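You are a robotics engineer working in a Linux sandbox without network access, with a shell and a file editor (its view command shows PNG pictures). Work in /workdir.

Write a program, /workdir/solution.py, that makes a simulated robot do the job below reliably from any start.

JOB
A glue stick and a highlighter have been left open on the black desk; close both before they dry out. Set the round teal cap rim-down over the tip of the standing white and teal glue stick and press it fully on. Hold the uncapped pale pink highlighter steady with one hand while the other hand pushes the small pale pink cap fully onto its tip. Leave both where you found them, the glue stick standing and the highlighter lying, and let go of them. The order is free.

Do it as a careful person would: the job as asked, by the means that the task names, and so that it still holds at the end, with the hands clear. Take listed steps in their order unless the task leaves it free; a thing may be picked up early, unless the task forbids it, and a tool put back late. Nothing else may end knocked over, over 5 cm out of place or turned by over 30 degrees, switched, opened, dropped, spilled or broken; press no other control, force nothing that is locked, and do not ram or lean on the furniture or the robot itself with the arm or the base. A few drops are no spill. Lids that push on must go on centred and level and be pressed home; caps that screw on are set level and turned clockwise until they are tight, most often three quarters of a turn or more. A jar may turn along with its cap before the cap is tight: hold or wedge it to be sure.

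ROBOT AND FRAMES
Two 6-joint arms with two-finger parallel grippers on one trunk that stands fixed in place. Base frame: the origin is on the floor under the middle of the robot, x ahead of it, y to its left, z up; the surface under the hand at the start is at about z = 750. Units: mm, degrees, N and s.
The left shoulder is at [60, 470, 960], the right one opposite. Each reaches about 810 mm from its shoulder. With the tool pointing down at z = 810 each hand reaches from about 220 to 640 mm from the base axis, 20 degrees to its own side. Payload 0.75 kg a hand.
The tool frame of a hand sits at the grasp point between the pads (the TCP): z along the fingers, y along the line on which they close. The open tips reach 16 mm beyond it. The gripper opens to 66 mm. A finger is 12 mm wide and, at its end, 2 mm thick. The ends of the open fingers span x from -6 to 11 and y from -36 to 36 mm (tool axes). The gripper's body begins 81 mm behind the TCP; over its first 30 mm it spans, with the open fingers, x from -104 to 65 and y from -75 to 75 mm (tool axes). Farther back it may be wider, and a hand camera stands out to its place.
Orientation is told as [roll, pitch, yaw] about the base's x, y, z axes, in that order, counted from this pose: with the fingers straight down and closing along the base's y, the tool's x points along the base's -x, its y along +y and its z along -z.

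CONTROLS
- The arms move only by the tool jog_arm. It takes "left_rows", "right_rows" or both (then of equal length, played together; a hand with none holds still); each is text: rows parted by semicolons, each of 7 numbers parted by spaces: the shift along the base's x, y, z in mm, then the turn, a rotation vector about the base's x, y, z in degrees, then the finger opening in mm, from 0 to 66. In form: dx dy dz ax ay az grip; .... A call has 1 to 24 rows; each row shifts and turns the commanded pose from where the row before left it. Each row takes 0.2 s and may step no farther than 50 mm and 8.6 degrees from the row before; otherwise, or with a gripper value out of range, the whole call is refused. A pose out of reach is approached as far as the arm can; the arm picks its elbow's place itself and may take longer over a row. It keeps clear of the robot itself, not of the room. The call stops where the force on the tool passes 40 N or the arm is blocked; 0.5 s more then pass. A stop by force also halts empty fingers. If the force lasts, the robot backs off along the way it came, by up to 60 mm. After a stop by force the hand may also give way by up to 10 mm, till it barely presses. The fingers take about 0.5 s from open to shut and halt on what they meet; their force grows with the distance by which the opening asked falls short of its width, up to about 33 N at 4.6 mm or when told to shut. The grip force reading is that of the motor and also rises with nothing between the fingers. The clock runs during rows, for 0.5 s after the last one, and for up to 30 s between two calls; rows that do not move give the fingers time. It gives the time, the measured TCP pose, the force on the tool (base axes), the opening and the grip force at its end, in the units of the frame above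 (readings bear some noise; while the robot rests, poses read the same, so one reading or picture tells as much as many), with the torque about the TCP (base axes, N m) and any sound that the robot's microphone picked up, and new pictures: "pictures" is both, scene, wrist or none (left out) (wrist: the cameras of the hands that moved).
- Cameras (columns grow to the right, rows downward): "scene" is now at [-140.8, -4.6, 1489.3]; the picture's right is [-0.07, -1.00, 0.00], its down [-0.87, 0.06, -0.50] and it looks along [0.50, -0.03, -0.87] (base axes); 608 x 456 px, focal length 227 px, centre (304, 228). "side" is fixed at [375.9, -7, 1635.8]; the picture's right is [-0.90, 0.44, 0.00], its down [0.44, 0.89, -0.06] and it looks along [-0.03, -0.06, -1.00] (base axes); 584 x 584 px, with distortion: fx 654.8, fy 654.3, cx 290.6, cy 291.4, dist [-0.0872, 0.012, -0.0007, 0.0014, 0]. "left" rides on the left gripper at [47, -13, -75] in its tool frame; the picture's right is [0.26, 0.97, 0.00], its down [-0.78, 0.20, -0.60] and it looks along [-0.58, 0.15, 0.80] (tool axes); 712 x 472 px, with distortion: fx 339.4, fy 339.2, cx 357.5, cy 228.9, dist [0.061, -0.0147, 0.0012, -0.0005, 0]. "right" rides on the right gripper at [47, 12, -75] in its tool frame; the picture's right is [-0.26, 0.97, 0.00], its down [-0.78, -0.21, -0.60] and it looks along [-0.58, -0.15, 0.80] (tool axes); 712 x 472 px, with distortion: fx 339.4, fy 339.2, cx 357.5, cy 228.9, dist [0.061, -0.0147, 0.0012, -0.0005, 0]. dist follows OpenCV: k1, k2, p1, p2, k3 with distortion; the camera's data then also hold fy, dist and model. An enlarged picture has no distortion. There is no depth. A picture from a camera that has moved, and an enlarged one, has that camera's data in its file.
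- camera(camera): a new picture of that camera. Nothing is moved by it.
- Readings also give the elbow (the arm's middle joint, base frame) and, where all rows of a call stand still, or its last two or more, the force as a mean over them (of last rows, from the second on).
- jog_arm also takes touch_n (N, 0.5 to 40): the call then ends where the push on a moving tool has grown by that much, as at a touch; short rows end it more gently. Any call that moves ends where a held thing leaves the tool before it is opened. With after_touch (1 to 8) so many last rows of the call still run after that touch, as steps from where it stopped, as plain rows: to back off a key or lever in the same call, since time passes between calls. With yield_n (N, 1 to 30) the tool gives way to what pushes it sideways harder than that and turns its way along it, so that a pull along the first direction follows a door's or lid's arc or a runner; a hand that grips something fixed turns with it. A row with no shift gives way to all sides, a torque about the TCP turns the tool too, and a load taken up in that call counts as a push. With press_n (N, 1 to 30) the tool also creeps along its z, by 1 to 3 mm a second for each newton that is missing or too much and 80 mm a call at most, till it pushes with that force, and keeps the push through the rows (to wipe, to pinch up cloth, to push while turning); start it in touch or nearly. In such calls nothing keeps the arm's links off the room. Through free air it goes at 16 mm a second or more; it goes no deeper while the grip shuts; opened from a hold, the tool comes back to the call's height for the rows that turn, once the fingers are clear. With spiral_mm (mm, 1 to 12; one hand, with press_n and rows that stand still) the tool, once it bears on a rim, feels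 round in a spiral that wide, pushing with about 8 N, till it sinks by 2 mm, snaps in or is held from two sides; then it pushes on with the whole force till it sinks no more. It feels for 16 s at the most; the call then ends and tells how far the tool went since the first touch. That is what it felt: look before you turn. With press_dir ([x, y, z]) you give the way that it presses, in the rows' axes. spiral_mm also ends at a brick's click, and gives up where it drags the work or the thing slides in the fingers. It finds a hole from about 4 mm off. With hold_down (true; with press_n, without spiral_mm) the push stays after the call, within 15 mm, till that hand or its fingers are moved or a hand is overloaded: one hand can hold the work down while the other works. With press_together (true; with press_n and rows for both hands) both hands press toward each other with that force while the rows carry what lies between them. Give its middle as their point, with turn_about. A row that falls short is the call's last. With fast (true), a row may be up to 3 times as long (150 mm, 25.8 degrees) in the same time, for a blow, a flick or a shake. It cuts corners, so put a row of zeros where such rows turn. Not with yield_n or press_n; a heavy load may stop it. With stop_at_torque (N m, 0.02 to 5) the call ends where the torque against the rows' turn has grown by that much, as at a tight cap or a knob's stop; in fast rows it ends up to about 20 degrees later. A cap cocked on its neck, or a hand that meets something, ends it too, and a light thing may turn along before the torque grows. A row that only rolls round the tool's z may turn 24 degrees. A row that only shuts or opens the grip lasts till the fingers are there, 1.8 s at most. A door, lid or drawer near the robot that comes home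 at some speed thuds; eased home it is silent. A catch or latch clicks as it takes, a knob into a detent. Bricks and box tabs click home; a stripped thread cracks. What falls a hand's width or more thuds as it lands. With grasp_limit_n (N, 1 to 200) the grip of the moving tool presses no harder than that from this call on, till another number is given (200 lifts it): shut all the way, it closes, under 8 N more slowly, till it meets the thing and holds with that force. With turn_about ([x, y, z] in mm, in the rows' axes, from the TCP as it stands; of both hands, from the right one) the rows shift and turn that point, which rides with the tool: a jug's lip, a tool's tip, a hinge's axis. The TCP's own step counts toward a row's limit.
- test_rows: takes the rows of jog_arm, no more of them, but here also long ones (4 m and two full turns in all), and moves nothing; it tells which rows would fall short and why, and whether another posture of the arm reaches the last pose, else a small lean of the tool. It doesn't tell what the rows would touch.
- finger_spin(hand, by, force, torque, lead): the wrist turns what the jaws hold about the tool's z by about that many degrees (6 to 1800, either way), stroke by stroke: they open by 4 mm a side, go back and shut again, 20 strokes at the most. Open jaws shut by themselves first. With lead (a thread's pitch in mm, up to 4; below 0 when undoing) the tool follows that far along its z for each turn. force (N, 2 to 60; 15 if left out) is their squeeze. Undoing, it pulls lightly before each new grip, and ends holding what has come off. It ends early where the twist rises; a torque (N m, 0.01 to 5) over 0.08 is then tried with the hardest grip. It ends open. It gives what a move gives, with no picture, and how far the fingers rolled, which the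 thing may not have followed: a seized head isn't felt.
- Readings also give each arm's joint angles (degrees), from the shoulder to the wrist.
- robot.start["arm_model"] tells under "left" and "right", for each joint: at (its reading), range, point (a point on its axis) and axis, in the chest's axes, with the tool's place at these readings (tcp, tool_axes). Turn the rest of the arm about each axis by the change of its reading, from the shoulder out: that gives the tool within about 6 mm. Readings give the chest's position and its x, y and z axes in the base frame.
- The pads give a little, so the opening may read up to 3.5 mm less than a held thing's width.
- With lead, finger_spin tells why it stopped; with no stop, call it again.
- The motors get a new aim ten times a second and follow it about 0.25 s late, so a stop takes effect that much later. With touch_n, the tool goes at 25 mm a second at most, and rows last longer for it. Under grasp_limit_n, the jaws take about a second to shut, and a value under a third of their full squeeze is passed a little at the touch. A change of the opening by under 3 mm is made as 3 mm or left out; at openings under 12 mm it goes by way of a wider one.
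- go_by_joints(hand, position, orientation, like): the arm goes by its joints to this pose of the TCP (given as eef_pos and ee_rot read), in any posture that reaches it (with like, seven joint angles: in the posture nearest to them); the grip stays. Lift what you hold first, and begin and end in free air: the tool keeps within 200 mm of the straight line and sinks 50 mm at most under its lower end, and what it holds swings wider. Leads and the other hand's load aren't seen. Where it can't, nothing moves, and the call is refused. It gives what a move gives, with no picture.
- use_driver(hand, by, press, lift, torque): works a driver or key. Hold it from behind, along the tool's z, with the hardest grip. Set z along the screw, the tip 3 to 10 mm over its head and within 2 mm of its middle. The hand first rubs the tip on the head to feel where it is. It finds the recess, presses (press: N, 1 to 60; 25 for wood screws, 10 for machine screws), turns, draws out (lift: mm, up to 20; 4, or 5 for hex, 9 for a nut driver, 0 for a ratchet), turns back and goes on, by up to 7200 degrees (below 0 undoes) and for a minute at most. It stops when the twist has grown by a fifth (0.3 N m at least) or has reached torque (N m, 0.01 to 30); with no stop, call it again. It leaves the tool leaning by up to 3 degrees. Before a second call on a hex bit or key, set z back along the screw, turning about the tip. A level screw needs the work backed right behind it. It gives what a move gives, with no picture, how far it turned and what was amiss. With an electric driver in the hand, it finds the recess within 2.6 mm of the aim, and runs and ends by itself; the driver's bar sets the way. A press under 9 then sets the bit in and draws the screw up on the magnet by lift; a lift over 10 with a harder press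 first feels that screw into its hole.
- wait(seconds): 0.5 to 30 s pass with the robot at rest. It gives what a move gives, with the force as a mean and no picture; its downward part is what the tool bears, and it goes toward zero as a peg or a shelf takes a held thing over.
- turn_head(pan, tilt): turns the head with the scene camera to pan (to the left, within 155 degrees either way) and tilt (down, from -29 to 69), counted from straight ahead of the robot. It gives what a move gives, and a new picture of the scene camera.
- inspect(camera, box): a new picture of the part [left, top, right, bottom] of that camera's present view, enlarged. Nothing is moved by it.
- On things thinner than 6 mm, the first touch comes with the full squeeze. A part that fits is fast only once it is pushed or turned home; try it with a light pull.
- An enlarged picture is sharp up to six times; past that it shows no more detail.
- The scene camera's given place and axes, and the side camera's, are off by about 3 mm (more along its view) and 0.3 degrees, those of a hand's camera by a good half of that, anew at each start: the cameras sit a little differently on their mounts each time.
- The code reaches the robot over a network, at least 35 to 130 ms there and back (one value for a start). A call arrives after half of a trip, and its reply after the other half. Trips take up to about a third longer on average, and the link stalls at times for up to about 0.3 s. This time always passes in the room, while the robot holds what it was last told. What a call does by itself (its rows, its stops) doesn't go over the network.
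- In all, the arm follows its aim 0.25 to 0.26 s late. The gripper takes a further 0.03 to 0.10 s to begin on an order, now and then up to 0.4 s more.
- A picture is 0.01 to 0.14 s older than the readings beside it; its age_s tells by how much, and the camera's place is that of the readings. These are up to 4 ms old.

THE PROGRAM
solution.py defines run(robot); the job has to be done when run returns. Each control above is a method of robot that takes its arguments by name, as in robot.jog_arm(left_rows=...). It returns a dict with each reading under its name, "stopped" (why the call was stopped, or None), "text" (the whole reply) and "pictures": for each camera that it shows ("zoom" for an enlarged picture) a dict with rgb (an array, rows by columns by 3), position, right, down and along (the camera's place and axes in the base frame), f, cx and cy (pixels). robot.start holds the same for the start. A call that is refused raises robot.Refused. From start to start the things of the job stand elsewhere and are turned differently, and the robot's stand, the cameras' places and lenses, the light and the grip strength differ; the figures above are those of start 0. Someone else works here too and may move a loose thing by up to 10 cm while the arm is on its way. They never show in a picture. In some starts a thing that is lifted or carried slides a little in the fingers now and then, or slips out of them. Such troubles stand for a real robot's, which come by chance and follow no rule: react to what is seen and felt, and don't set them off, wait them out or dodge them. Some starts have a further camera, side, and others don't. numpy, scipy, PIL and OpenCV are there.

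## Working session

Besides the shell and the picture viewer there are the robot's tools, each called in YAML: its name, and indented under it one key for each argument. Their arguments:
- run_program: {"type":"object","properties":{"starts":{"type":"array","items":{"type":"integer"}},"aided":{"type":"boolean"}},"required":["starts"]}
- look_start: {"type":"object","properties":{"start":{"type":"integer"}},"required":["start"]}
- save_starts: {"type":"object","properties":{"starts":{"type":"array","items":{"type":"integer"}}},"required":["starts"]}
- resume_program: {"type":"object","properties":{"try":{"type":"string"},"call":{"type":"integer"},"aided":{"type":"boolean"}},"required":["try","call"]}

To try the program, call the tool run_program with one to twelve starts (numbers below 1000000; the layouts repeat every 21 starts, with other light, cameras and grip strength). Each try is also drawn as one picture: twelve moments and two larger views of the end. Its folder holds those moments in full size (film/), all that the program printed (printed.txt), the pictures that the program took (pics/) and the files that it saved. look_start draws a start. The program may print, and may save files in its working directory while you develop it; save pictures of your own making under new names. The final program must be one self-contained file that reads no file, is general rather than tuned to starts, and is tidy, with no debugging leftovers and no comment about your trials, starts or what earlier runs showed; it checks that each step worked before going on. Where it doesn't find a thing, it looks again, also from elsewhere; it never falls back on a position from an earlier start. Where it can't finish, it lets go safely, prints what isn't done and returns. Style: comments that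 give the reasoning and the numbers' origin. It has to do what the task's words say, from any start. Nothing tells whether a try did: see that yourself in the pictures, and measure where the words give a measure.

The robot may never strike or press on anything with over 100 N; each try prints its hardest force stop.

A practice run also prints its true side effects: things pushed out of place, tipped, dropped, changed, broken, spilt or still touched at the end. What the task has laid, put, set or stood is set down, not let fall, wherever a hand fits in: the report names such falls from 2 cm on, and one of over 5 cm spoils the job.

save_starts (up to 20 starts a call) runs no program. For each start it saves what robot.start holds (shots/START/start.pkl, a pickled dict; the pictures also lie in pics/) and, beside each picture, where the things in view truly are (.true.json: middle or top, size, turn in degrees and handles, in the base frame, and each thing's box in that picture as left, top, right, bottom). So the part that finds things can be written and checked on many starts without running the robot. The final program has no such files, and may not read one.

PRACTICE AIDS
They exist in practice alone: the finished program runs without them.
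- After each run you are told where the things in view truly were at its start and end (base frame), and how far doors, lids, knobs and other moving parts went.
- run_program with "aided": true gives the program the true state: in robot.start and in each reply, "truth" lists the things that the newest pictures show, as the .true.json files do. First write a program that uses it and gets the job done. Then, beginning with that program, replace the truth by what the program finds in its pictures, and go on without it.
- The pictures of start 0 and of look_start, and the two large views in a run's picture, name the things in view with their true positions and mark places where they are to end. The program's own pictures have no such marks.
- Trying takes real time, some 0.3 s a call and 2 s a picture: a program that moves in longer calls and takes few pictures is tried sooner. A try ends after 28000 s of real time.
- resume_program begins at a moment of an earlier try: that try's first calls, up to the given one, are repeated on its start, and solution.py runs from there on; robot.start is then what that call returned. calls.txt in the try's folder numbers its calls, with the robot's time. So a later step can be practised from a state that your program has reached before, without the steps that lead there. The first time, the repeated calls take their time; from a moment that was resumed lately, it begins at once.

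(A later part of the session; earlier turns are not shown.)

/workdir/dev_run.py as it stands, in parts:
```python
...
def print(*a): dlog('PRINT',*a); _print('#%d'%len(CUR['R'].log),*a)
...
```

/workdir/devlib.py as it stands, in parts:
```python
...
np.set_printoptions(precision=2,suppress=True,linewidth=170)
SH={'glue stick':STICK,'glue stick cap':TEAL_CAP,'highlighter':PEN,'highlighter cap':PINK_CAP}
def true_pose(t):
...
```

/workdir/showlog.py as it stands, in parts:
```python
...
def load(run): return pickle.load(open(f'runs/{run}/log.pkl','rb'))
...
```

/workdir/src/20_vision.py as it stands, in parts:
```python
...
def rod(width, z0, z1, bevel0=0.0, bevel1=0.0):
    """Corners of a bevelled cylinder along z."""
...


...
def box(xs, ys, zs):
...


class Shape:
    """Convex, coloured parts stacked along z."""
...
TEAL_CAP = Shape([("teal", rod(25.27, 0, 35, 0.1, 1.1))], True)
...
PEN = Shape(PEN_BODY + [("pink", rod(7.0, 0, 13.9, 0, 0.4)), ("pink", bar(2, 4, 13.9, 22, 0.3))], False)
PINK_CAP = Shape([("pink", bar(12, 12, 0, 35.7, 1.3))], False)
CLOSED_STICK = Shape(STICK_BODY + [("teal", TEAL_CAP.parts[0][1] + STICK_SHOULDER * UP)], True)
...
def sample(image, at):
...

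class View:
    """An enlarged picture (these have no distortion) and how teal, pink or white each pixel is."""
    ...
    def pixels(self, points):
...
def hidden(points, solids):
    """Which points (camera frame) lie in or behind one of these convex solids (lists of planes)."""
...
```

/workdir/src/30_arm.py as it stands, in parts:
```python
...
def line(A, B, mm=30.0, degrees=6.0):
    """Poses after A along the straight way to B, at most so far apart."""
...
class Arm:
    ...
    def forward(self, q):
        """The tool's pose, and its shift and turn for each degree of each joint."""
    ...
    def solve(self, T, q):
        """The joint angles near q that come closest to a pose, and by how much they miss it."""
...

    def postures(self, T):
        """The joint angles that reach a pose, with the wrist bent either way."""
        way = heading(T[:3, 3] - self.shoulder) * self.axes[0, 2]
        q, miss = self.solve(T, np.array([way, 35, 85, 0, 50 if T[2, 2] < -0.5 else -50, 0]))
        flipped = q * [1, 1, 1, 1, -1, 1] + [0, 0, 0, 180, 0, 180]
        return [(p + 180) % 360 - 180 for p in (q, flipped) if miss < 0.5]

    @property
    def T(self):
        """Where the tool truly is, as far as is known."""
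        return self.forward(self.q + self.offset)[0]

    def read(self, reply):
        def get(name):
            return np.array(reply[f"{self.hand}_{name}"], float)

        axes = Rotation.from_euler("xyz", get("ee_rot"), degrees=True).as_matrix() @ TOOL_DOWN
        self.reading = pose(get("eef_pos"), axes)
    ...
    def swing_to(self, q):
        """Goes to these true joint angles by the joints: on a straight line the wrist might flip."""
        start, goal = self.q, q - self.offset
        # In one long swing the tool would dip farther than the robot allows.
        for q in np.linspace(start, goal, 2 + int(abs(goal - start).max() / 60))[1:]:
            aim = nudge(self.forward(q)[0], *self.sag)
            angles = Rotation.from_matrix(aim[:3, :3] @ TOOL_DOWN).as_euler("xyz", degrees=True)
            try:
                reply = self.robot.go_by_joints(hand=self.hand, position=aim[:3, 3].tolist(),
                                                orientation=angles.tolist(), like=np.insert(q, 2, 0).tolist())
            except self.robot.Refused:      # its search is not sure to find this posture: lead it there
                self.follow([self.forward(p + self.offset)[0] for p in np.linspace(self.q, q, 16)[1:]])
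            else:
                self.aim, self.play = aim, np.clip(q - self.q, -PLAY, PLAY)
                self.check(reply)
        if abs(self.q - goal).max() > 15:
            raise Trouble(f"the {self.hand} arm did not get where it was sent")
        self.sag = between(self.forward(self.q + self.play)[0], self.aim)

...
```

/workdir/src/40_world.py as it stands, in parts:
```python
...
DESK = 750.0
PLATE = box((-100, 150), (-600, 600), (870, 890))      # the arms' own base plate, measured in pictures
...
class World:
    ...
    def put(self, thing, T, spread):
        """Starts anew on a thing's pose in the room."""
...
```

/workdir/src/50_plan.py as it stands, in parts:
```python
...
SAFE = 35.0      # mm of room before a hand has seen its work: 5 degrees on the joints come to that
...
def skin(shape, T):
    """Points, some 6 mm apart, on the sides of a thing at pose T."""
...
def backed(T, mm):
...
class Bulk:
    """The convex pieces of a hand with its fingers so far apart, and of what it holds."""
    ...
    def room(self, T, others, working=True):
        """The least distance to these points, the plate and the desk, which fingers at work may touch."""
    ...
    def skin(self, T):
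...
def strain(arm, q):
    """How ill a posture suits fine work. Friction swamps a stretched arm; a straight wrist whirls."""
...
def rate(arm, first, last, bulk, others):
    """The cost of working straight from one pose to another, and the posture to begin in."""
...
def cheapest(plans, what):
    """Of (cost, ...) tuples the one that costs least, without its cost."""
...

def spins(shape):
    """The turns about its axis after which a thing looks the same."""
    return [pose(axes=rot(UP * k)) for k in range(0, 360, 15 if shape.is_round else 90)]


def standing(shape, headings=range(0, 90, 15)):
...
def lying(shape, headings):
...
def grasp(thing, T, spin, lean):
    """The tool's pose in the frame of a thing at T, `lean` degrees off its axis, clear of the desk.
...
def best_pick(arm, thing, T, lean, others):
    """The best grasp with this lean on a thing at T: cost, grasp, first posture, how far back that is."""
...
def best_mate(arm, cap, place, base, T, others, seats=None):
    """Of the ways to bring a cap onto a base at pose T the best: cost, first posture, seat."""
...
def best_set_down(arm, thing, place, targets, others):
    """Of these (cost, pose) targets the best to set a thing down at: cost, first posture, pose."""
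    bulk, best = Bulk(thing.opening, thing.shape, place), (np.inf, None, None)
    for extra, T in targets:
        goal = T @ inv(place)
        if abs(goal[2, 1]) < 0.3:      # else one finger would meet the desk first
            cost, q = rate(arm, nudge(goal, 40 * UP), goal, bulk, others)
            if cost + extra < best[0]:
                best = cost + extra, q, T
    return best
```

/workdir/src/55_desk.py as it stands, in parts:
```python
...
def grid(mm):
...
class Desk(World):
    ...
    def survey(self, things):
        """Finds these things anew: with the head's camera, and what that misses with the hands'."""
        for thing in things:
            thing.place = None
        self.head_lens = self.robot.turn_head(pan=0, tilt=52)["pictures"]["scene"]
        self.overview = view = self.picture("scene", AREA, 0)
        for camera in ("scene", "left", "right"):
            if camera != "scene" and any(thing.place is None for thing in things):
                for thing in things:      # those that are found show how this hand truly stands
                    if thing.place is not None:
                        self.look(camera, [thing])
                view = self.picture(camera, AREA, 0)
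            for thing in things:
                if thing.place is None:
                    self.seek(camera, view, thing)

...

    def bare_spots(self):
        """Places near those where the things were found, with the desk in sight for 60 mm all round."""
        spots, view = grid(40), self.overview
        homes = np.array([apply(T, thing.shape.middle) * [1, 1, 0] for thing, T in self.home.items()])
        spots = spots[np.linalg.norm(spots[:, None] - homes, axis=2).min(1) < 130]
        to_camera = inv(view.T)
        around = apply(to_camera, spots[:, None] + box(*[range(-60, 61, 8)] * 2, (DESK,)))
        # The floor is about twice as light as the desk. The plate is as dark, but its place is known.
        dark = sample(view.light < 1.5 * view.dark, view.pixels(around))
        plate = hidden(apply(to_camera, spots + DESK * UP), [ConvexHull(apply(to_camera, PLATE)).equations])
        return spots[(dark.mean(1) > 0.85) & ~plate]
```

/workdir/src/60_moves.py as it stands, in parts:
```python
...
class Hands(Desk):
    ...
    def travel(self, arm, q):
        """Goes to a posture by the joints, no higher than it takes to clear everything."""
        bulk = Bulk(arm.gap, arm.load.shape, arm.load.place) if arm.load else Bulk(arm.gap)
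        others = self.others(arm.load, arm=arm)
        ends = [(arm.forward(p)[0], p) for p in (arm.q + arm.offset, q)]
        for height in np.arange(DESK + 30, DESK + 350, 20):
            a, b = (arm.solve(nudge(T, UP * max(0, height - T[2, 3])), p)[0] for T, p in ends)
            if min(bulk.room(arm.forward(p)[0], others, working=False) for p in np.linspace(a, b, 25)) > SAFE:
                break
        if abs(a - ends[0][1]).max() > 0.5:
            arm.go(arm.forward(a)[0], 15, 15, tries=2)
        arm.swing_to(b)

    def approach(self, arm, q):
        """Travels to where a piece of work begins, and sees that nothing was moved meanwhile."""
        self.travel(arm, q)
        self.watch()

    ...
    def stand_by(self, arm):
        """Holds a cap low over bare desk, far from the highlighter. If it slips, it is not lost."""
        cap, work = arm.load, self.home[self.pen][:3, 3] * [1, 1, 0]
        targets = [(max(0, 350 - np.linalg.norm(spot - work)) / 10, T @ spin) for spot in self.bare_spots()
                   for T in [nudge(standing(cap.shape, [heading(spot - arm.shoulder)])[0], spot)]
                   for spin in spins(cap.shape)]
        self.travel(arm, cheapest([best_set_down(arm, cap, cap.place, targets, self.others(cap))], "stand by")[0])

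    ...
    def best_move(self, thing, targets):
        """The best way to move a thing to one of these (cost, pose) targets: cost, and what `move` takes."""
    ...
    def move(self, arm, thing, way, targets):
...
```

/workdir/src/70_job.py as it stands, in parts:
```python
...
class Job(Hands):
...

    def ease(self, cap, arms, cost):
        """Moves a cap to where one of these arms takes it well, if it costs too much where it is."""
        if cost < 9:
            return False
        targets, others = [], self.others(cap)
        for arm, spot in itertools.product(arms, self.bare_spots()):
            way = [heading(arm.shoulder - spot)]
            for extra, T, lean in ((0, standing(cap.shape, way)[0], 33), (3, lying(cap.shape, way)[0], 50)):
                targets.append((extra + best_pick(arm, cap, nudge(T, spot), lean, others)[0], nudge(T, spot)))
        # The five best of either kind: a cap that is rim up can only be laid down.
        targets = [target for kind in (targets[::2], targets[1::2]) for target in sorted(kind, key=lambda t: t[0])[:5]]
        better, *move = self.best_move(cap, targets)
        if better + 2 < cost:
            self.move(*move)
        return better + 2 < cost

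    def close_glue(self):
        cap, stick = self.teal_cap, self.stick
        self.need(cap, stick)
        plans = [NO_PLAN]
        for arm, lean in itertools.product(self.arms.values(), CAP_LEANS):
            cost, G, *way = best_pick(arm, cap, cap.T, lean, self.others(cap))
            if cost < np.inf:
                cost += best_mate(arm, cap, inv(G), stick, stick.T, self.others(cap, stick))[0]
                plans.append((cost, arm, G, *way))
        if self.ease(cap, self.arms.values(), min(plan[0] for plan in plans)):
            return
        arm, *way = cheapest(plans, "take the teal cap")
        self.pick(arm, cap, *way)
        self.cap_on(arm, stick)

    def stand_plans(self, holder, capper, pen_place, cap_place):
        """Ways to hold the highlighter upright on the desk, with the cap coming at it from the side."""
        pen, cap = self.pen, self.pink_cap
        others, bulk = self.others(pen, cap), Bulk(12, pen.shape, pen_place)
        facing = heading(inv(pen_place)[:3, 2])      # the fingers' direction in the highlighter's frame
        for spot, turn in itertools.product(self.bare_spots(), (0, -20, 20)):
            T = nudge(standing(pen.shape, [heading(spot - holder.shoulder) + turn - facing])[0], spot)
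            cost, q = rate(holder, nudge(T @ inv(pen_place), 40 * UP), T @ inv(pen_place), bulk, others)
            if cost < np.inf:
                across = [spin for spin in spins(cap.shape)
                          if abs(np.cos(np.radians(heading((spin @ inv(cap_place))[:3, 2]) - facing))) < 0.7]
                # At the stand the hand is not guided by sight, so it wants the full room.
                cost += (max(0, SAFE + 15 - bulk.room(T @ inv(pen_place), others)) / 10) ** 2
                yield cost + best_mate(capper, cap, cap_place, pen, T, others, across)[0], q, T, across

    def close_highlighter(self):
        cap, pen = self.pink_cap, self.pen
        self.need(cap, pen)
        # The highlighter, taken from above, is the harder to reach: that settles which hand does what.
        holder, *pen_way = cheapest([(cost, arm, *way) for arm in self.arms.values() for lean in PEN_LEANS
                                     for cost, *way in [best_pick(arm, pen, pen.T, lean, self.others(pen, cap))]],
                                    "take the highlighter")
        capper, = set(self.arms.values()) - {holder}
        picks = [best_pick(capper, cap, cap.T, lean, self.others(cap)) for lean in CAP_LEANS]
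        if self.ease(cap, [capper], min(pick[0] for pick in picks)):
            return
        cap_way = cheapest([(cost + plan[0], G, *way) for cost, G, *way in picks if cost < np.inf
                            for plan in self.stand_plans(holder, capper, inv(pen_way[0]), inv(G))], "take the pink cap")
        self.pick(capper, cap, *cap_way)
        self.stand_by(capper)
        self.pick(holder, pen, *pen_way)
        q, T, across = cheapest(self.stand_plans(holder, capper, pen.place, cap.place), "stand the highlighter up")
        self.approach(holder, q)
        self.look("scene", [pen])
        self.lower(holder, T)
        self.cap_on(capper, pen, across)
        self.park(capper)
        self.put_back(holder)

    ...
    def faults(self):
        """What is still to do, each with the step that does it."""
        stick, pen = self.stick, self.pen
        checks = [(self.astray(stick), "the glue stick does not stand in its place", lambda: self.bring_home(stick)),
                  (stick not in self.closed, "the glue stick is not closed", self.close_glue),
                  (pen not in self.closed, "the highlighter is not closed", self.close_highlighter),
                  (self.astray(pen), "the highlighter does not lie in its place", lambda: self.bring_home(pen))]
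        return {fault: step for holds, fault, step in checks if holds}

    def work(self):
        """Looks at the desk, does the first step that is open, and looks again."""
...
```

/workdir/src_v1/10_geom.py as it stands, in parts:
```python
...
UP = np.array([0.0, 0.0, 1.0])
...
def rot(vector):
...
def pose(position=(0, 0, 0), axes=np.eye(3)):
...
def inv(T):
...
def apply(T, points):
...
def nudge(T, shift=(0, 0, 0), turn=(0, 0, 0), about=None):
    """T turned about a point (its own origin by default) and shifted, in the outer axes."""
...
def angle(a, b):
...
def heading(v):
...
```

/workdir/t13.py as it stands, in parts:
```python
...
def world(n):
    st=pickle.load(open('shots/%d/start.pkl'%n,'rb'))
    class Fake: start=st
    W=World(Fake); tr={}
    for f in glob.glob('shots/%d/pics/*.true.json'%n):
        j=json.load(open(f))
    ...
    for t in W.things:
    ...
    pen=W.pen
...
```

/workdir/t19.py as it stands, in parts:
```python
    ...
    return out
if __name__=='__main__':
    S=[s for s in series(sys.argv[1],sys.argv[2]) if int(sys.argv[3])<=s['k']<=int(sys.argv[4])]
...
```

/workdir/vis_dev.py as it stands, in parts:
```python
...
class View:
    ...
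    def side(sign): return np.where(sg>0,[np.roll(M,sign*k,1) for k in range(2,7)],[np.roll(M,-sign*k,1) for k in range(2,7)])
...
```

View /workdir/my/a.png

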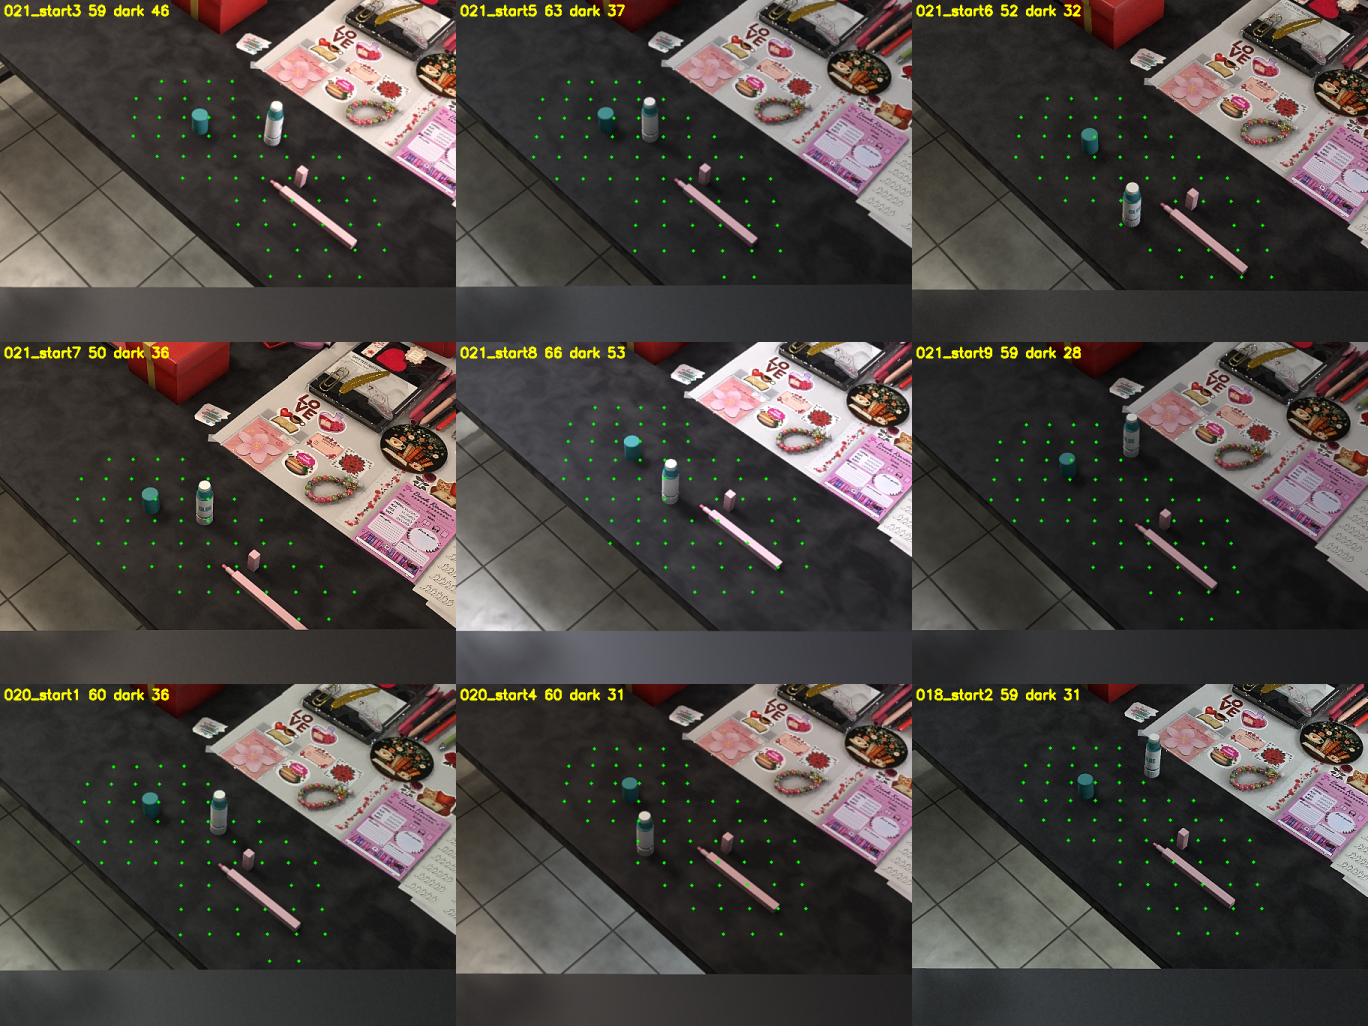

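```bash
cd /workdir && python3 - <<'EOF'
def sub(p,a,b,n=1):
    s=open(p).read(); assert s.count(a)>=1,(p,a); open(p,'w').write(s.replace(a,b) if n==0 else s.replace(a,b,n))
s=open('src/55_desk.py').read(); s=s[:s.index('    def bare_spots')]+'''    def bare_spots(self):
        """Places with the desk in sight for 60 mm all round, and what each costs.

        In shadow the floor looks like the desk, so they keep near the line of the things' own places.
        """
        spots, view = grid(35), self.overview
        homes = np.array([apply(T, thing.shape.middle) * [1, 1, 0] for thing, T in self.home.items()])
        across = np.cross(UP, np.linalg.svd(homes - homes.mean(0))[2][0])
        aside = abs((spots - homes.mean(0)) @ across)
        near = (aside < 75) & (np.linalg.norm(spots[:, None] - homes, axis=2).min(1) < 140)
        to_camera = inv(view.T)
        around = apply(to_camera, spots[:, None] + box(*[range(-60, 61, 8)] * 2, (DESK,)))
        dark = sample(view.light < 1.5 * view.dark, view.pixels(around)).mean(1) > 0.8
        plate = hidden(apply(to_camera, spots + DESK * UP), [ConvexHull(apply(to_camera, PLATE)).equations])
        good = near & dark & ~plate
        return list(zip((aside[good] / 50) ** 2, spots[good]))
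'''
open('src/55_desk.py','w').write(s)
M,J='src/60_moves.py','src/70_job.py'
sub(M,'''        targets = [(max(0, 350 - np.linalg.norm(spot - work)) / 10, T @ spin) for spot in self.bare_spots()
                   for T in [nudge(standing(cap.shape, [heading(spot - arm.shoulder)])[0], spot)]
                   for spin in spins(cap.shape)]
''','''        spots = [(extra + max(0, 350 - np.linalg.norm(spot - work)) / 8, spot) for extra, spot in self.bare_spots()]
        targets = [(extra, nudge(standing(cap.shape, [heading(spot - arm.shoulder)])[0], spot) @ spin)
                   for extra, spot in best_few(spots, 8) for spin in spins(cap.shape)]
''')
sub('src/50_plan.py','''def spins(shape):''','''def best_few(plans, count):
    return sorted((plan for plan in plans if plan[0] < np.inf), key=lambda plan: plan[0])[:count]


def spins(shape):''')
s=open(J).read()
i,j=s.index('    def ease(self'),s.index('    def close_glue')
s=s[:i]+'''    def ease(self, cap, arms, cost):
        """Moves a cap to where one of these arms takes it well, if it costs too much where it is."""
        if cost < 9:
            return False
        upright, flat, others = [], [], self.others(cap)
        for arm, (extra, spot) in itertools.product(arms, self.bare_spots()):
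            way = [heading(arm.shoulder - spot)]
            up, down = nudge(standing(cap.shape, way)[0], spot), nudge(lying(cap.shape, way)[0], spot)
            upright.append((extra + best_pick(arm, cap, up, 33, others)[0], up))
            flat.append((extra + 3 + best_pick(arm, cap, down, 50, others)[0], down))
        # Some of either kind: a cap that is rim up can only be laid down.
        better, *move = self.best_move(cap, best_few(upright, 6) + best_few(flat, 6))
        if better + 2 < cost:
            self.move(*move)
        return better + 2 < cost

'''+s[j:]
i,j=s.index('    def stand_plans(self'),s.index('    def close_highlighter')
s=s[:i]+'''    def stand_plans(self, holder, capper, pen_place, cap_place):
        """Ways to hold the highlighter upright on the desk, with the cap coming at it from the side."""
        pen, cap = self.pen, self.pink_cap
        others, bulk = self.others(pen, cap, arm=holder), Bulk(12, pen.shape, pen_place)
        facing = heading(inv(pen_place)[:3, 2])      # the fingers' direction in the highlighter's frame
        stands = []
        for (extra, spot), turn in itertools.product(self.bare_spots(), (0, -20, 20)):
            T = nudge(standing(pen.shape, [heading(spot - holder.shoulder) + turn - facing])[0], spot)
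            goal = T @ inv(pen_place)
            cost, q = rate(holder, nudge(goal, 40 * UP), goal, bulk, others)
            # At the stand the hand is not guided by sight, so it wants the full room.
            stands.append((cost + extra + (max(0, SAFE + 15 - bulk.room(goal, others)) / 10) ** 2, q, T))
        across = [spin for spin in spins(cap.shape)
                  if abs(np.cos(np.radians(heading((spin @ inv(cap_place))[:3, 2]) - facing))) < 0.7]
        return [(cost + best_mate(capper, cap, cap_place, pen, T, self.others(pen, cap), across)[0], q, T, across)
                for cost, q, T in best_few(stands, 25)]

'''+s[j:]
s=s.replace('''        cap_way = cheapest([(cost + plan[0], G, *way) for cost, G, *way in picks if cost < np.inf
''','''        cap_way = cheapest([(cost + plan[0], G, *way) for cost, G, *way in best_few(picks, 3)
''')
open(J,'w').write(s)
EOF
cat > bench.py <<'EOF'
# kinematic bench for the planner: perfect sight, perfect arms; reports clearances
from devlib import *
import json,os
TN={'glue stick':'glue stick','teal cap':'glue stick cap','highlighter':'highlighter','pink cap':'highlighter cap'}
def layout(n):
    tr={}
    for m in (n,n+21):
        for f in glob.glob('shots/%d/pics/*.true.json'%m):
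            j=json.load(open(f))
            for t in (j if isinstance(j,list) else j['things']): tr.setdefault(t['name'],t)
    P={k:true_pose(tr[v]) for k,v in TN.items() if v in tr}
    c=apply(P['highlighter'],PEN.middle)*[1,1,0]+[0,0,750]
    P.setdefault('teal cap',pose(c+[159,158,0])); P.setdefault('pink cap',pose(c+[53,10,0],rot([0,0,45])))
    return P
_,_l=load('021_start5'); OV=[r for _,r in _l if r['call'][0]=='inspect'][0]['pictures']['zoom']; OV=dict(OV,rgb=OV['rgb']*0+30); del _l
class Bench(Job):
    def __init__(s,n,P):
        class Fake: start=pickle.load(open('shots/%d/start.pkl'%n,'rb'))
        Job.__init__(s,Fake); s.P0=P; s.steps=[]; s.near={}; s.overview=View(OV); s.phase=''; s.top=0; s.keep={}
        for t in s.things: s.keep[t]=P[t.name]
        for a in s.arms.values(): s.patch(a)
    def note(s,a):
        b=Bulk(a.gap,a.load.shape,a.load.place) if a.load else Bulk(a.gap)
        for t in s.things:
            if t.place is None or t is a.load or t.holder or t is s.target: continue
            pts=apply(inv(a.T),skin(t.shape,t.T)); d=min((pts@e[:,:3].T+e[:,3]).max(1).min() for e in b.planes)
            if d<s.near.get(t.name,(99,))[0]: s.near[t.name]=(round(d),s.phase)
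        o,=[x for x in s.arms.values() if x is not a]
        if s.phase not in('cap_on','let_go'):
            pts=apply(inv(a.T),Bulk(o.gap).skin(o.T)); d=min((pts@e[:,:3].T+e[:,3]).max(1).min() for e in b.planes)
            if d<s.near.get('hand',(99,))[0]: s.near['hand']=(round(d),s.phase)
        if a.load: s.top=max(s.top,apply(a.load.T,a.load.shape.bounds)[:,2].min()-DESK)
    target=None
    def patch(s,a):
        def follow(path,push=(0,0,0)):
            for T in path:
                if a.load: T=nudge(T,UP*max(0,DESK-apply(T@a.load.place,skin(a.load.shape,np.eye(4)))[:,2].min()))
                a.q,miss=a.solve(T,a.q); s.note(a)
                if miss>3: s.steps.append('MISS%d'%miss)
            if np.any(push): a.heard_snap=True
        def swing_to(q):
            for p in np.linspace(a.q,q,20): a.q=p; s.note(a)
        def grip(o): a.opening=o; a.gap=o if o else 2*s.target.shape.radius-1.3
        a.follow,a.swing_to,a.grip=follow,swing_to,grip
    def look(s,name,things,*a,**k): return things
    def watch(s): pass
    def survey(s,things):
        for t in things:
            if t.place is None: s.put(t,s.keep[t],np.ones(6))
            if not t.taken: s.home[t]=s.P0.get(t.name+' home',t.T)
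    def pick(s,arm,thing,G,q,far):
        s.steps.append('%s:%s@%d'%(arm.hand[0],thing.name[:4],round(angle(G[:3,2],-UP)))); s.phase='pick'; s.target=thing; Job.pick(s,arm,thing,G,q,far); s.phase=''
    def travel(s,arm,q):
        p,t=s.phase,s.target; s.phase='travel'; s.target=None; Job.travel(s,arm,q); s.phase,s.target=p,t
    def cap_on(s,arm,base,*a):
        s.phase='cap_on'; s.target=base; Job.cap_on(s,arm,base,*a); s.steps.append('on%s e%d'%(np.round(base.T[:2,3]).astype(int),arm.q[2])); s.phase=''
    def let_go(s,arm):
        if s.phase!='cap_on': s.target=arm.load
        else: s.keep['c']=arm.load; arm.load.shape=Shape([('teal',rod(1,0,12))],True)
        s.phase='let_go'; Job.let_go(s,arm); s.phase=''
    def lower(s,arm,T): s.phase='lower'; s.target=None; Job.lower(s,arm,T); s.phase=''
    def stand_by(s,arm): Job.stand_by(s,arm); s.steps.append('wait%s'%np.round(arm.T[:3,3]).astype(int))
def go(n,P,tag=''):
    global print
    W=Bench(n,P); t0=time.time(); out=[]; keep=print; print=lambda *a: out.append(a[0][:60])
    try: W.work()
    finally: print=keep
    print(n,tag,'|',' '.join(W.steps).replace('  ',' ').replace('[ ','['),'|',' '.join('%s %d %s'%(k[:4],*v) for k,v in W.near.items() if v[0]<25),'| top %d %.0fs'%(W.top,time.time()-t0),sorted(set(out)) or '',flush=True)
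if __name__=='__main__':
    rng=np.random.default_rng(int(os.environ.get('SEED',0)))
    for n in [int(v) for v in sys.argv[2:]]:
        P={k:nudge(T,rng.normal(0,1,3)*[1,1,0]) for k,T in layout(n).items()}; tag=''
        if sys.argv[1]!='-':
            name={'t':'teal cap','p':'pink cap'}[sys.argv[1][0]]; sh=TEAL_CAP if name=='teal cap' else PINK_CAP; P[name+' home']=P[name]
            others=np.vstack([skin(SH[TN[k]],P[k]) for k in TN if k!=name])
            while 1:
                h=rng.uniform(0,360); T=lying(sh,[h])[0] if sys.argv[1][1]=='l' else standing(sh,[h])[0]@pose(UP*sh.z1,rot([180,0,0]))
                T=nudge(T,P[name][:3,3]*[1,1,0]+rng.normal(0,45,3)*[1,1,0])
                if np.linalg.norm(skin(sh,T)[::7,None]-others,axis=2).min()>5: break
            P[name]=T; tag='%s h%d'%(np.round(T[:2,3]).astype(int),h)
        go(n,P,tag)
EOF
(python3 bench.py - $(seq 0 10) > b1.txt 2>&1 & python3 bench.py - $(seq 11 20) > b2.txt 2>&1; wait); cat b1.txt b2.txt | cut -c1-230
```

```text
0  | l:teal@41 on[494 -74] e66 l:pink@41 wait[644 91 920] r:high@98 on[435 -50] e79 | teal 21 let_go high 16 pick pink 15 let_go | top 205 8s 
1  | l:teal@25 on[452 -28] e65 l:pink@33 wait[610 125 920] r:high@98 on[400 -50] e73 | glue 21 pick teal 21 let_go pink 15 let_go high 19 pick | top 271 8s 
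2  | r:teal@41 on[571 -66] e81 l:pink@41 wait[644 91 920] r:high@98 on[470 -50] e73 | glue 23 pick high 16 pick pink 15 let_go teal 21 let_go | top 204 8s 
3  | r:teal@25 on[464 -106] e94 l:pink@41 wait[609 56 920] r:high@98 on[400 -85] e74 | glue 19 pick teal 21 let_go pink 15 let_go high 15 pick | top 201 8s 
4  | l:teal@33 on[420 17] e95 l:pink@33 wait[575 160 880] r:high@98 on[470 -15] e71 | glue 5 pick teal 21 let_go high 19 pick pink 15 let_go | top 271 9s 
5  | l:teal@25 on[469  8] e71 l:pink@25 wait[576 160 920] r:high@98 on[400 -15] e71 | teal 21 let_go pink 15 let_go high 17 travel | top 211 7s 
6  | l:teal@25 on[325 -21] e90 r:pink@30 l:pink@25 wait[505 160 820] r:high@98 on[400 -15] e63 | teal 21 let_go glue 18 pick pink 15 let_go high 15 pick | top 200 10s 
7  | l:teal@25 on[395 -2] e84 l:pink@25 wait[540 125 920] r:high@98 on[330 -15] e71 | glue 21 pick teal 21 let_go pink 15 let_go high 19 pick | top 271 6s 
Beginning anew: there is no safe way to take the pink cap.
Beginning anew: there is no safe way to take the pink cap.
Beginning anew: there is no safe way to take the pink cap.
Beginning anew: there is no safe way to take the pink cap.
Beginning anew: there is no safe way to take the pink cap.
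Beginning anew: there is no safe way to take the pink cap.
Beginning anew: there is no safe way to take the pink cap.
Beginning anew: there is no safe way to take the pink cap.
Not done: the highlighter is not closed.
8  | l:teal@33 on[436 -19] e83 | teal 21 let_go | top 122 19s 
9  | l:teal@41 on[529 -23] e72 l:pink@25 wait[611 125 920] r:high@98 on[470 20] e67 | teal 21 let_go high 17 travel pink 15 let_go | top 207 8s 
10  | l:teal@25 on[394 38] e94 l:pink@33 wait[575 160 880] r:high@98 on[470 20] e79 | glue 23 pick teal 21 let_go high 19 pick pink 15 let_go | top 211 7s 
11  | l:teal@33 on[462 -43] e71 l:pink@25 wait[576 160 920] r:high@98 on[400 -15] e71 | teal 21 let_go high 18 travel pink 15 let_go | top 201 8s 
12  | l:teal@25 on[390 69] e101 l:pink@25 wait[541 195 880] r:high@98 on[400 -15] e71 | glue 24 pick teal 21 let_go high 20 pick pink 15 let_go | top 211 8s 
13  | l:teal@41 on[543 -9] e72 l:pink@41 wait[644 91 920] r:high@98 on[470 -50] e73 | teal 22 let_go high 16 pick pink 15 let_go | top 204 8s 
14  | l:teal@33 on[387 -28] e89 r:pink@45 l:pink@33 wait[575 90 820] r:high@98 on[400 -85] e62 | glue 21 travel teal 22 let_go high 13 pick pink 15 let_go | top 271 11s 
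15  | r:teal@50 on[451 108] e74 l:pink@25 wait[541 195 920] r:high@98 on[435 55] e83 | high 21 travel pink 15 let_go glue 6 pick teal 22 let_go | top 231 26s 
16  | l:teal@25 on[380 43] e97 l:pink@25 wait[541 195 860] r:high@98 on[400 -15] e71 | glue 10 pick teal 21 let_go high 17 travel pink 15 let_go | top 271 6s 
17  | l:teal@25 on[359 12] e94 r:pink@45 l:pink@25 wait[541 195 820] r:high@98 on[365 -50] e66 | teal 21 let_go glue 11 let_go pink 15 let_go high 16 pick | top 271 11s 
18  | l:teal@25 on[374 19] e93 l:pink@33 wait[575 160 880] r:high@98 on[435 -15] e77 | glue 17 pick teal 21 let_go high 18 pick pink 15 let_go | top 175 7s 
19  | r:teal@50 on[445 58] e80 l:pink@41 wait[609 126 900] r:high@98 on[435 -15] e88 | high 15 pick pink 15 let_go glue 20 pick teal 22 let_go | top 201 8s 
20  | r:teal@41 on[437 67] e79 l:pink@41 wait[609 126 900] r:high@98 on[470 20] e90 | high 15 pick pink 15 let_go teal 21 let_go | top 231 8s 
```

```bash
cd /workdir && sed -i 's/    global print\n//' bench.py && python3 - <<'EOF'
import re
s=open('/workdir/bench.py').read()
s=s.replace("""    global print
    W=Bench(n,P); t0=time.time(); out=[]; keep=print; print=lambda *a: out.append(a[0][:60])
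    try: W.work()
    finally: print=keep
""","""    import devlib
    W=Bench(n,P); t0=time.time(); out=[]; devlib.print=lambda *a: out.append(a[0][:70])
    W.work()
""")
open('/workdir/bench.py','w').write(s)
EOF
cat > t22.py <<'EOF'
from bench import *
for n in (8,4,15):
    W=Bench(n,layout(n)); W.survey(W.things); 
    if n!=15: W.stick.shape=CLOSED_STICK; W.teal_cap.place=None
    cap=W.pink_cap if n!=15 else W.teal_cap; print(n,W.stick.T[:2,3],cap.T[:2,3])
    for arm in W.arms.values():
        for lean in (10,20,30,45,60,75):
            o=[]
            for spin in spins(cap.shape)[::1 if n!=15 else 2]:
                G=grasp(cap,cap.T,spin,lean)
                if G is None: continue
                T=cap.T@G; b=Bulk(cap.opening); ps=arm.postures(T); st=min([strain(arm,q) for q in ps]+[99])
                if st<30: o.append('h%d r%d/%d s%.0f'%(heading(T[:3,2]),min(b.room(X,skin(W.stick.shape,W.stick.T)) for X in line(backed(T,100),T,10)),min(b.room(X,skin(PEN,W.pen.T)) for X in line(backed(T,100),T,10)),st))
            print('  ',arm.hand[0],lean,'; '.join(o))
EOF
python3 t22.py
```

```text
8 [436. -18.] [ 417. -106.]
   l 10 
   l 20 
   l 30 h-45 r-10/18 s4
   l 45 h-45 r-10/14 s1
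   l 60 
   l 75 
   r 10 h-45 r2/20 s0; h45 r34/5 s0; h135 r20/18 s0
   r 20 h-45 r-3/19 s1; h45 r48/5 s0; h135 r29/16 s1
   r 30 h-45 r-10/18 s1; h45 r52/5 s3; h135 r39/14 s1
   r 45 h-45 r-10/14 s1; h44 r28/5 s2; h135 r28/14 s1
   r 60 
   r 75 
4 [418.  16.] [ 417. -106.]
   l 10 
   l 20 
   l 30 h-45 r7/18 s4
   l 45 h-45 r0/14 s1
   l 60 
   l 75 
   r 10 h-45 r28/20 s0; h45 r48/5 s0; h135 r49/18 s0
   r 20 h-45 r21/19 s1; h45 r52/5 s0; h135 r53/16 s1
   r 30 h-45 r7/18 s1; h45 r52/5 s3; h135 r52/14 s1
   r 45 h-45 r0/14 s1; h44 r28/5 s2; h135 r28/14 s1
   r 60 
   r 75 
15 [449. 107.] [488.  78.]
   l 10 h-135 r-9/80 s5; h-105 r-8/80 s2; h-75 r-7/80 s0; h-45 r1/80 s0; h-15 r1/73 s0; h15 r-9/61 s1; h45 r-9/80 s4
   l 20 h-135 r-7/66 s7; h-105 r-9/66 s1; h-75 r-8/66 s0; h-45 r-6/66 s0; h-15 r-5/60 s0; h15 r-9/57 s0; h45 r-9/66 s5
   l 30 h-105 r-9/50 s1; h-75 r-8/50 s0; h-45 r-5/50 s0; h-15 r-5/50 s0; h15 r-9/50 s1; h45 r-8/50 s6
   l 45 h-105 r-9/26 s1; h-75 r-9/26 s2; h-45 r-6/26 s7; h-15 r-5/26 s2; h15 r-8/26 s1
   l 60 
   l 75 
   r 10 
   r 20 
   r 30 
   r 45 h44 r-3/26 s1; h75 r7/26 s2
   r 60 
   r 75 
```

```bash
cd /workdir && python3 - <<'EOF'
def sub(p,a,b,n=1):
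    s=open(p).read(); assert s.count(a)>=1,(p,a); open(p,'w').write(s.replace(a,b) if n==0 else s.replace(a,b,n))
P,M,J='src/50_plan.py','src/60_moves.py','src/70_job.py'
sub(P,'''    for extra, T in targets:
        goal = T @ inv(place)
        if abs(goal[2, 1]) < 0.3:      # else one finger would meet the desk first
''','''    for extra, T in best_few(targets, len(targets)):
        goal = T @ inv(place)
        if extra < best[0] and abs(goal[2, 1]) < 0.3:      # askew, one finger would meet the desk first
''')
s=open(J).read()
i,j=s.index('        upright, flat, others'),s.index('        if better + 2 < cost:')
s=s[:i]+'''        targets, others = [], self.others(cap)
        for arm, (extra, spot) in itertools.product(arms, self.bare_spots()):
            way = [heading(arm.shoulder - spot)]
            # Standing is better, but a cap that is rim up can only be laid down.
            for worse, T, lean in ((0, standing(cap.shape, way)[0], 33), (3, lying(cap.shape, way)[0], 50)):
                T = nudge(T, spot)
                targets.append((extra + worse + best_pick(arm, cap, T, lean, others)[0], T))
        better, *move = self.best_move(cap, targets)
'''+s[j:]
open(J,'w').write(s)
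s=open(M).read()
i,j=s.index('        ends = [(arm.forward(p)[0], p)'),s.index('    def approach')
s=s[:i]+'''        here, lifts = arm.q + arm.offset, range(0, 260, 20)
        starts, ends = ([arm.solve(nudge(arm.forward(p)[0], mm * UP), p)[0] for mm in lifts] for p in (here, q))
        for i, j in sorted(itertools.product(range(len(lifts)), repeat=2), key=lambda k: k[0] ** 2 + k[1] ** 2):
            way = np.linspace(starts[i], ends[j], 25)
            if all(bulk.room(arm.forward(p)[0], others, working=False) > SAFE for p in way):
                break
        if i:
            arm.go(arm.forward(starts[i])[0], 15, 15, tries=2)
        arm.swing_to(ends[j])

'''+s[j:]
s=s.replace('''        spots = [(extra + max(0, 350 - np.linalg.norm(spot - work)) / 8, spot) for extra, spot in self.bare_spots()]
        targets = [(extra, nudge(standing(cap.shape, [heading(spot - arm.shoulder)])[0], spot) @ spin)
                   for extra, spot in best_few(spots, 8) for spin in spins(cap.shape)]
        self.travel(arm, cheapest([best_set_down(arm, cap, cap.place, targets, self.others(cap))], "stand by")[0])
''','''        targets = [(extra + max(0, 350 - np.linalg.norm(spot - work)) / 8,
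                    nudge(standing(cap.shape, [heading(spot - arm.shoulder)])[0], spot) @ spin)
                   for extra, spot in self.bare_spots() for spin in spins(cap.shape)]
        q, _ = cheapest([best_set_down(arm, cap, cap.place, targets, self.others(cap))], "stand by")
        self.travel(arm, q)
        arm.go(arm.forward(q)[0], 15, 15, tries=1)
''')
open(M,'w').write(s)
EOF
(python3 bench.py - $(seq 0 10) > b1.txt 2>&1 & python3 bench.py - $(seq 11 20) > b2.txt 2>&1; wait); cat b1.txt b2.txt | sed -E 's/ (teal|pink) [0-9]+ let_go//g' | cut -c1-200
```

```text
0  | l:teal@41 on[494 -74] e66 l:pink@41 wait[644 91 820] r:high@98 on[435 -50] e79 | high 16 pick | top 215 8s 
1  | l:teal@25 on[452 -28] e65 l:pink@33 wait[610 125 820] r:high@98 on[400 -50] e73 | glue 21 pick high 19 pick | top 215 7s 
2  | r:teal@41 on[571 -66] e81 l:pink@41 wait[644 91 820] r:high@98 on[470 -50] e73 | glue 23 pick high 16 pick | top 215 8s 
3  | r:teal@25 on[464 -106] e94 l:pink@41 wait[609 56 820] r:high@98 on[400 -85] e74 | glue 19 pick high 15 pick | top 235 8s 
4  | l:teal@33 on[420 17] e95 r:pink@30 l:pink@25 wait[576 160 820] r:high@98 on[400 -50] e60 | glue 23 pick high 16 pick | top 195 11s 
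5  | l:teal@25 on[469  8] e71 l:pink@25 wait[576 160 820] r:high@98 on[400 -15] e71 | high 17 travel | top 215 7s 
6  | l:teal@25 on[325 -21] e90 r:pink@30 l:pink@25 wait[505 160 820] r:high@98 on[400 -15] e63 | glue 18 pick high 15 pick | top 235 10s 
7  | l:teal@25 on[395 -2] e84 l:pink@25 wait[540 125 820] r:high@98 on[330 -15] e71 | glue 21 pick high 19 pick | top 255 6s 
8  | l:teal@33 on[436 -19] e83 r:pink@30 l:pink@25 wait[576 160 820] r:high@98 on[400 -50] e60 | glue 19 lower high 13 pick | top 195 11s 
9  | l:teal@41 on[529 -23] e72 l:pink@25 wait[611 125 820] r:high@98 on[470 20] e67 | high 17 travel | top 235 8s 
10  | l:teal@25 on[394 38] e94 l:pink@33 wait[575 160 820] r:high@98 on[470 20] e79 | glue 23 pick high 19 pick | top 175 7s 
11  | l:teal@33 on[462 -43] e71 l:pink@25 wait[576 160 820] r:high@98 on[400 -15] e71 | high 18 travel | top 215 8s 
12  | l:teal@25 on[390 69] e101 l:pink@25 wait[541 195 820] r:high@98 on[400 -15] e71 | glue 24 pick high 20 pick | top 195 7s 
13  | l:teal@41 on[543 -9] e72 l:pink@41 wait[644 91 820] r:high@98 on[470 -50] e73 | high 16 pick | top 215 7s 
14  | l:teal@33 on[387 -28] e89 r:pink@45 l:pink@33 wait[575 90 820] r:high@98 on[400 -85] e62 | glue 17 let_go high 13 pick | top 186 11s 
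15  | r:teal@50 on[451 108] e74 l:pink@25 wait[541 195 820] r:high@98 on[435 55] e83 | high 21 travel glue 6 pick | top 235 28s 
16  | l:teal@25 on[380 43] e97 l:pink@25 wait[541 195 820] r:high@98 on[400 -15] e71 | glue 10 pick high 17 travel | top 199 6s 
17  | l:teal@25 on[359 12] e94 r:pink@30 l:pink@25 wait[541 195 820] r:high@98 on[365 -50] e66 | glue 18 pick high 15 pick | top 199 12s 
18  | l:teal@25 on[374 19] e93 l:pink@33 wait[575 160 820] r:high@98 on[435 -15] e77 | glue 17 pick high 18 pick | top 175 7s 
19  | r:teal@50 on[445 58] e80 l:pink@41 wait[609 126 820] r:high@98 on[435 -15] e88 | high 15 pick glue 20 pick | top 235 8s 
20  | r:teal@41 on[437 67] e79 l:pink@41 wait[609 126 820] r:high@98 on[470 20] e90 | high 15 pick | top 235 8s 
```

```bash
cd /workdir && python3 - <<'EOF'
def sub(p,a,b,n=1):
    s=open(p).read(); assert s.count(a)>=1,(p,a); open(p,'w').write(s.replace(a,b) if n==0 else s.replace(a,b,n))
A,P,M,J='src/30_arm.py','src/50_plan.py','src/60_moves.py','src/70_job.py'
sub(A,'''    @property
    def T(self):
        """Where the tool truly is''','''    def way(self, a, b, count):
        """Postures from a to b: the tool goes straight, the wrist's joints evenly, so that they cannot whirl."""
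        for q, point in zip(np.linspace(a, b, count), np.linspace(*(self.forward(p)[0][:3, 3] for p in (a, b)), count)):
            for _ in range(4):
                T, J = self.forward(q)
                q[:3] += np.clip(np.linalg.solve(J[:3, :3], point - T[:3, 3]), -15, 15)
            yield q

    @property
    def T(self):
        """Where the tool truly is''')
s=open(A).read()
i,j=s.index('    def swing_to'),s.index('            aim = nudge(self.forward(q)[0], *self.sag)')
s=s[:i]+'''    def swing_to(self, goal):
        """Goes to these true joint angles along `way`, by the joints, some 35 degrees at a time."""
        start = self.q + self.offset
        for q in np.array(list(self.way(start, goal, 2 + int(abs(goal - start).max() / 35))))[1:] - self.offset:
'''+s[j:]
s=s.replace("if abs(self.q - goal).max() > 15:","if abs(self.q + self.offset - goal).max() > 15:").replace("np.linspace(self.q, q, 16)","np.linspace(self.q, q, 10)")
open(A,'w').write(s)
sub(M,'''            way = np.linspace(starts[i], ends[j], 25)
''','''            way = arm.way(starts[i], ends[j], 20)
''')
sub('bench.py','for p in np.linspace(a.q,q,20): a.q=p; s.note(a)','''w=list(a.way(a.q,q,2+int(abs(q-a.q).max()/35)))
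            for u,v in zip(w,w[1:]):
                if (v<a.range[:,0]).any() or (v>a.range[:,1]).any(): s.steps.append('RANGE')
                for p in np.linspace(u,v,8): a.q=p; s.note(a)''')
EOF
(python3 bench.py - $(seq 0 10) > b1.txt 2>&1 & python3 bench.py - $(seq 11 20) > b2.txt 2>&1; wait); cat b1.txt b2.txt | sed -E 's/ (teal|pink) [0-9]+ let_go//g; s/^([0-9]+) .*\| (.*\| top)/\1 \2/' | cut -c1-200 | paste - - -; grep -c -E 'RANGE|MISS' b1.txt b2.txt
```

```text
0 high 16 pick | top 175 8s 	1 glue 21 pick high 19 pick | top 175 8s 	2 glue 23 pick high 16 pick | top 175 8s 
3 glue 19 pick high 15 pick | top 175 8s 	4 glue 23 pick high 16 pick | top 195 12s 	5 high 17 travel | top 175 7s 
6 glue 18 pick high 15 pick | top 175 11s 	7 glue 21 pick high 19 pick | top 235 6s 	8 glue 19 lower high 13 pick | top 186 12s 
9 glue 21 travel high 17 travel | top 235 8s 	10 glue 23 pick high 19 pick | top 175 7s 	11 high 18 travel | top 175 8s 
12 glue 24 pick high 20 pick | top 195 8s 	13 high 16 pick | top 215 8s 	14 glue 17 let_go high 13 pick | top 186 11s 
15 high 21 travel glue 6 pick | top 215 29s 	16 glue 10 pick high 17 travel | top 186 7s 	17 glue 18 pick high 15 pick | top 175 12s 
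18 glue 17 pick high 18 pick | top 175 7s 	19 high 15 pick glue 20 pick | top 216 8s 	20 high 15 pick | top 235 8s 
b1.txt:0
b2.txt:0
```

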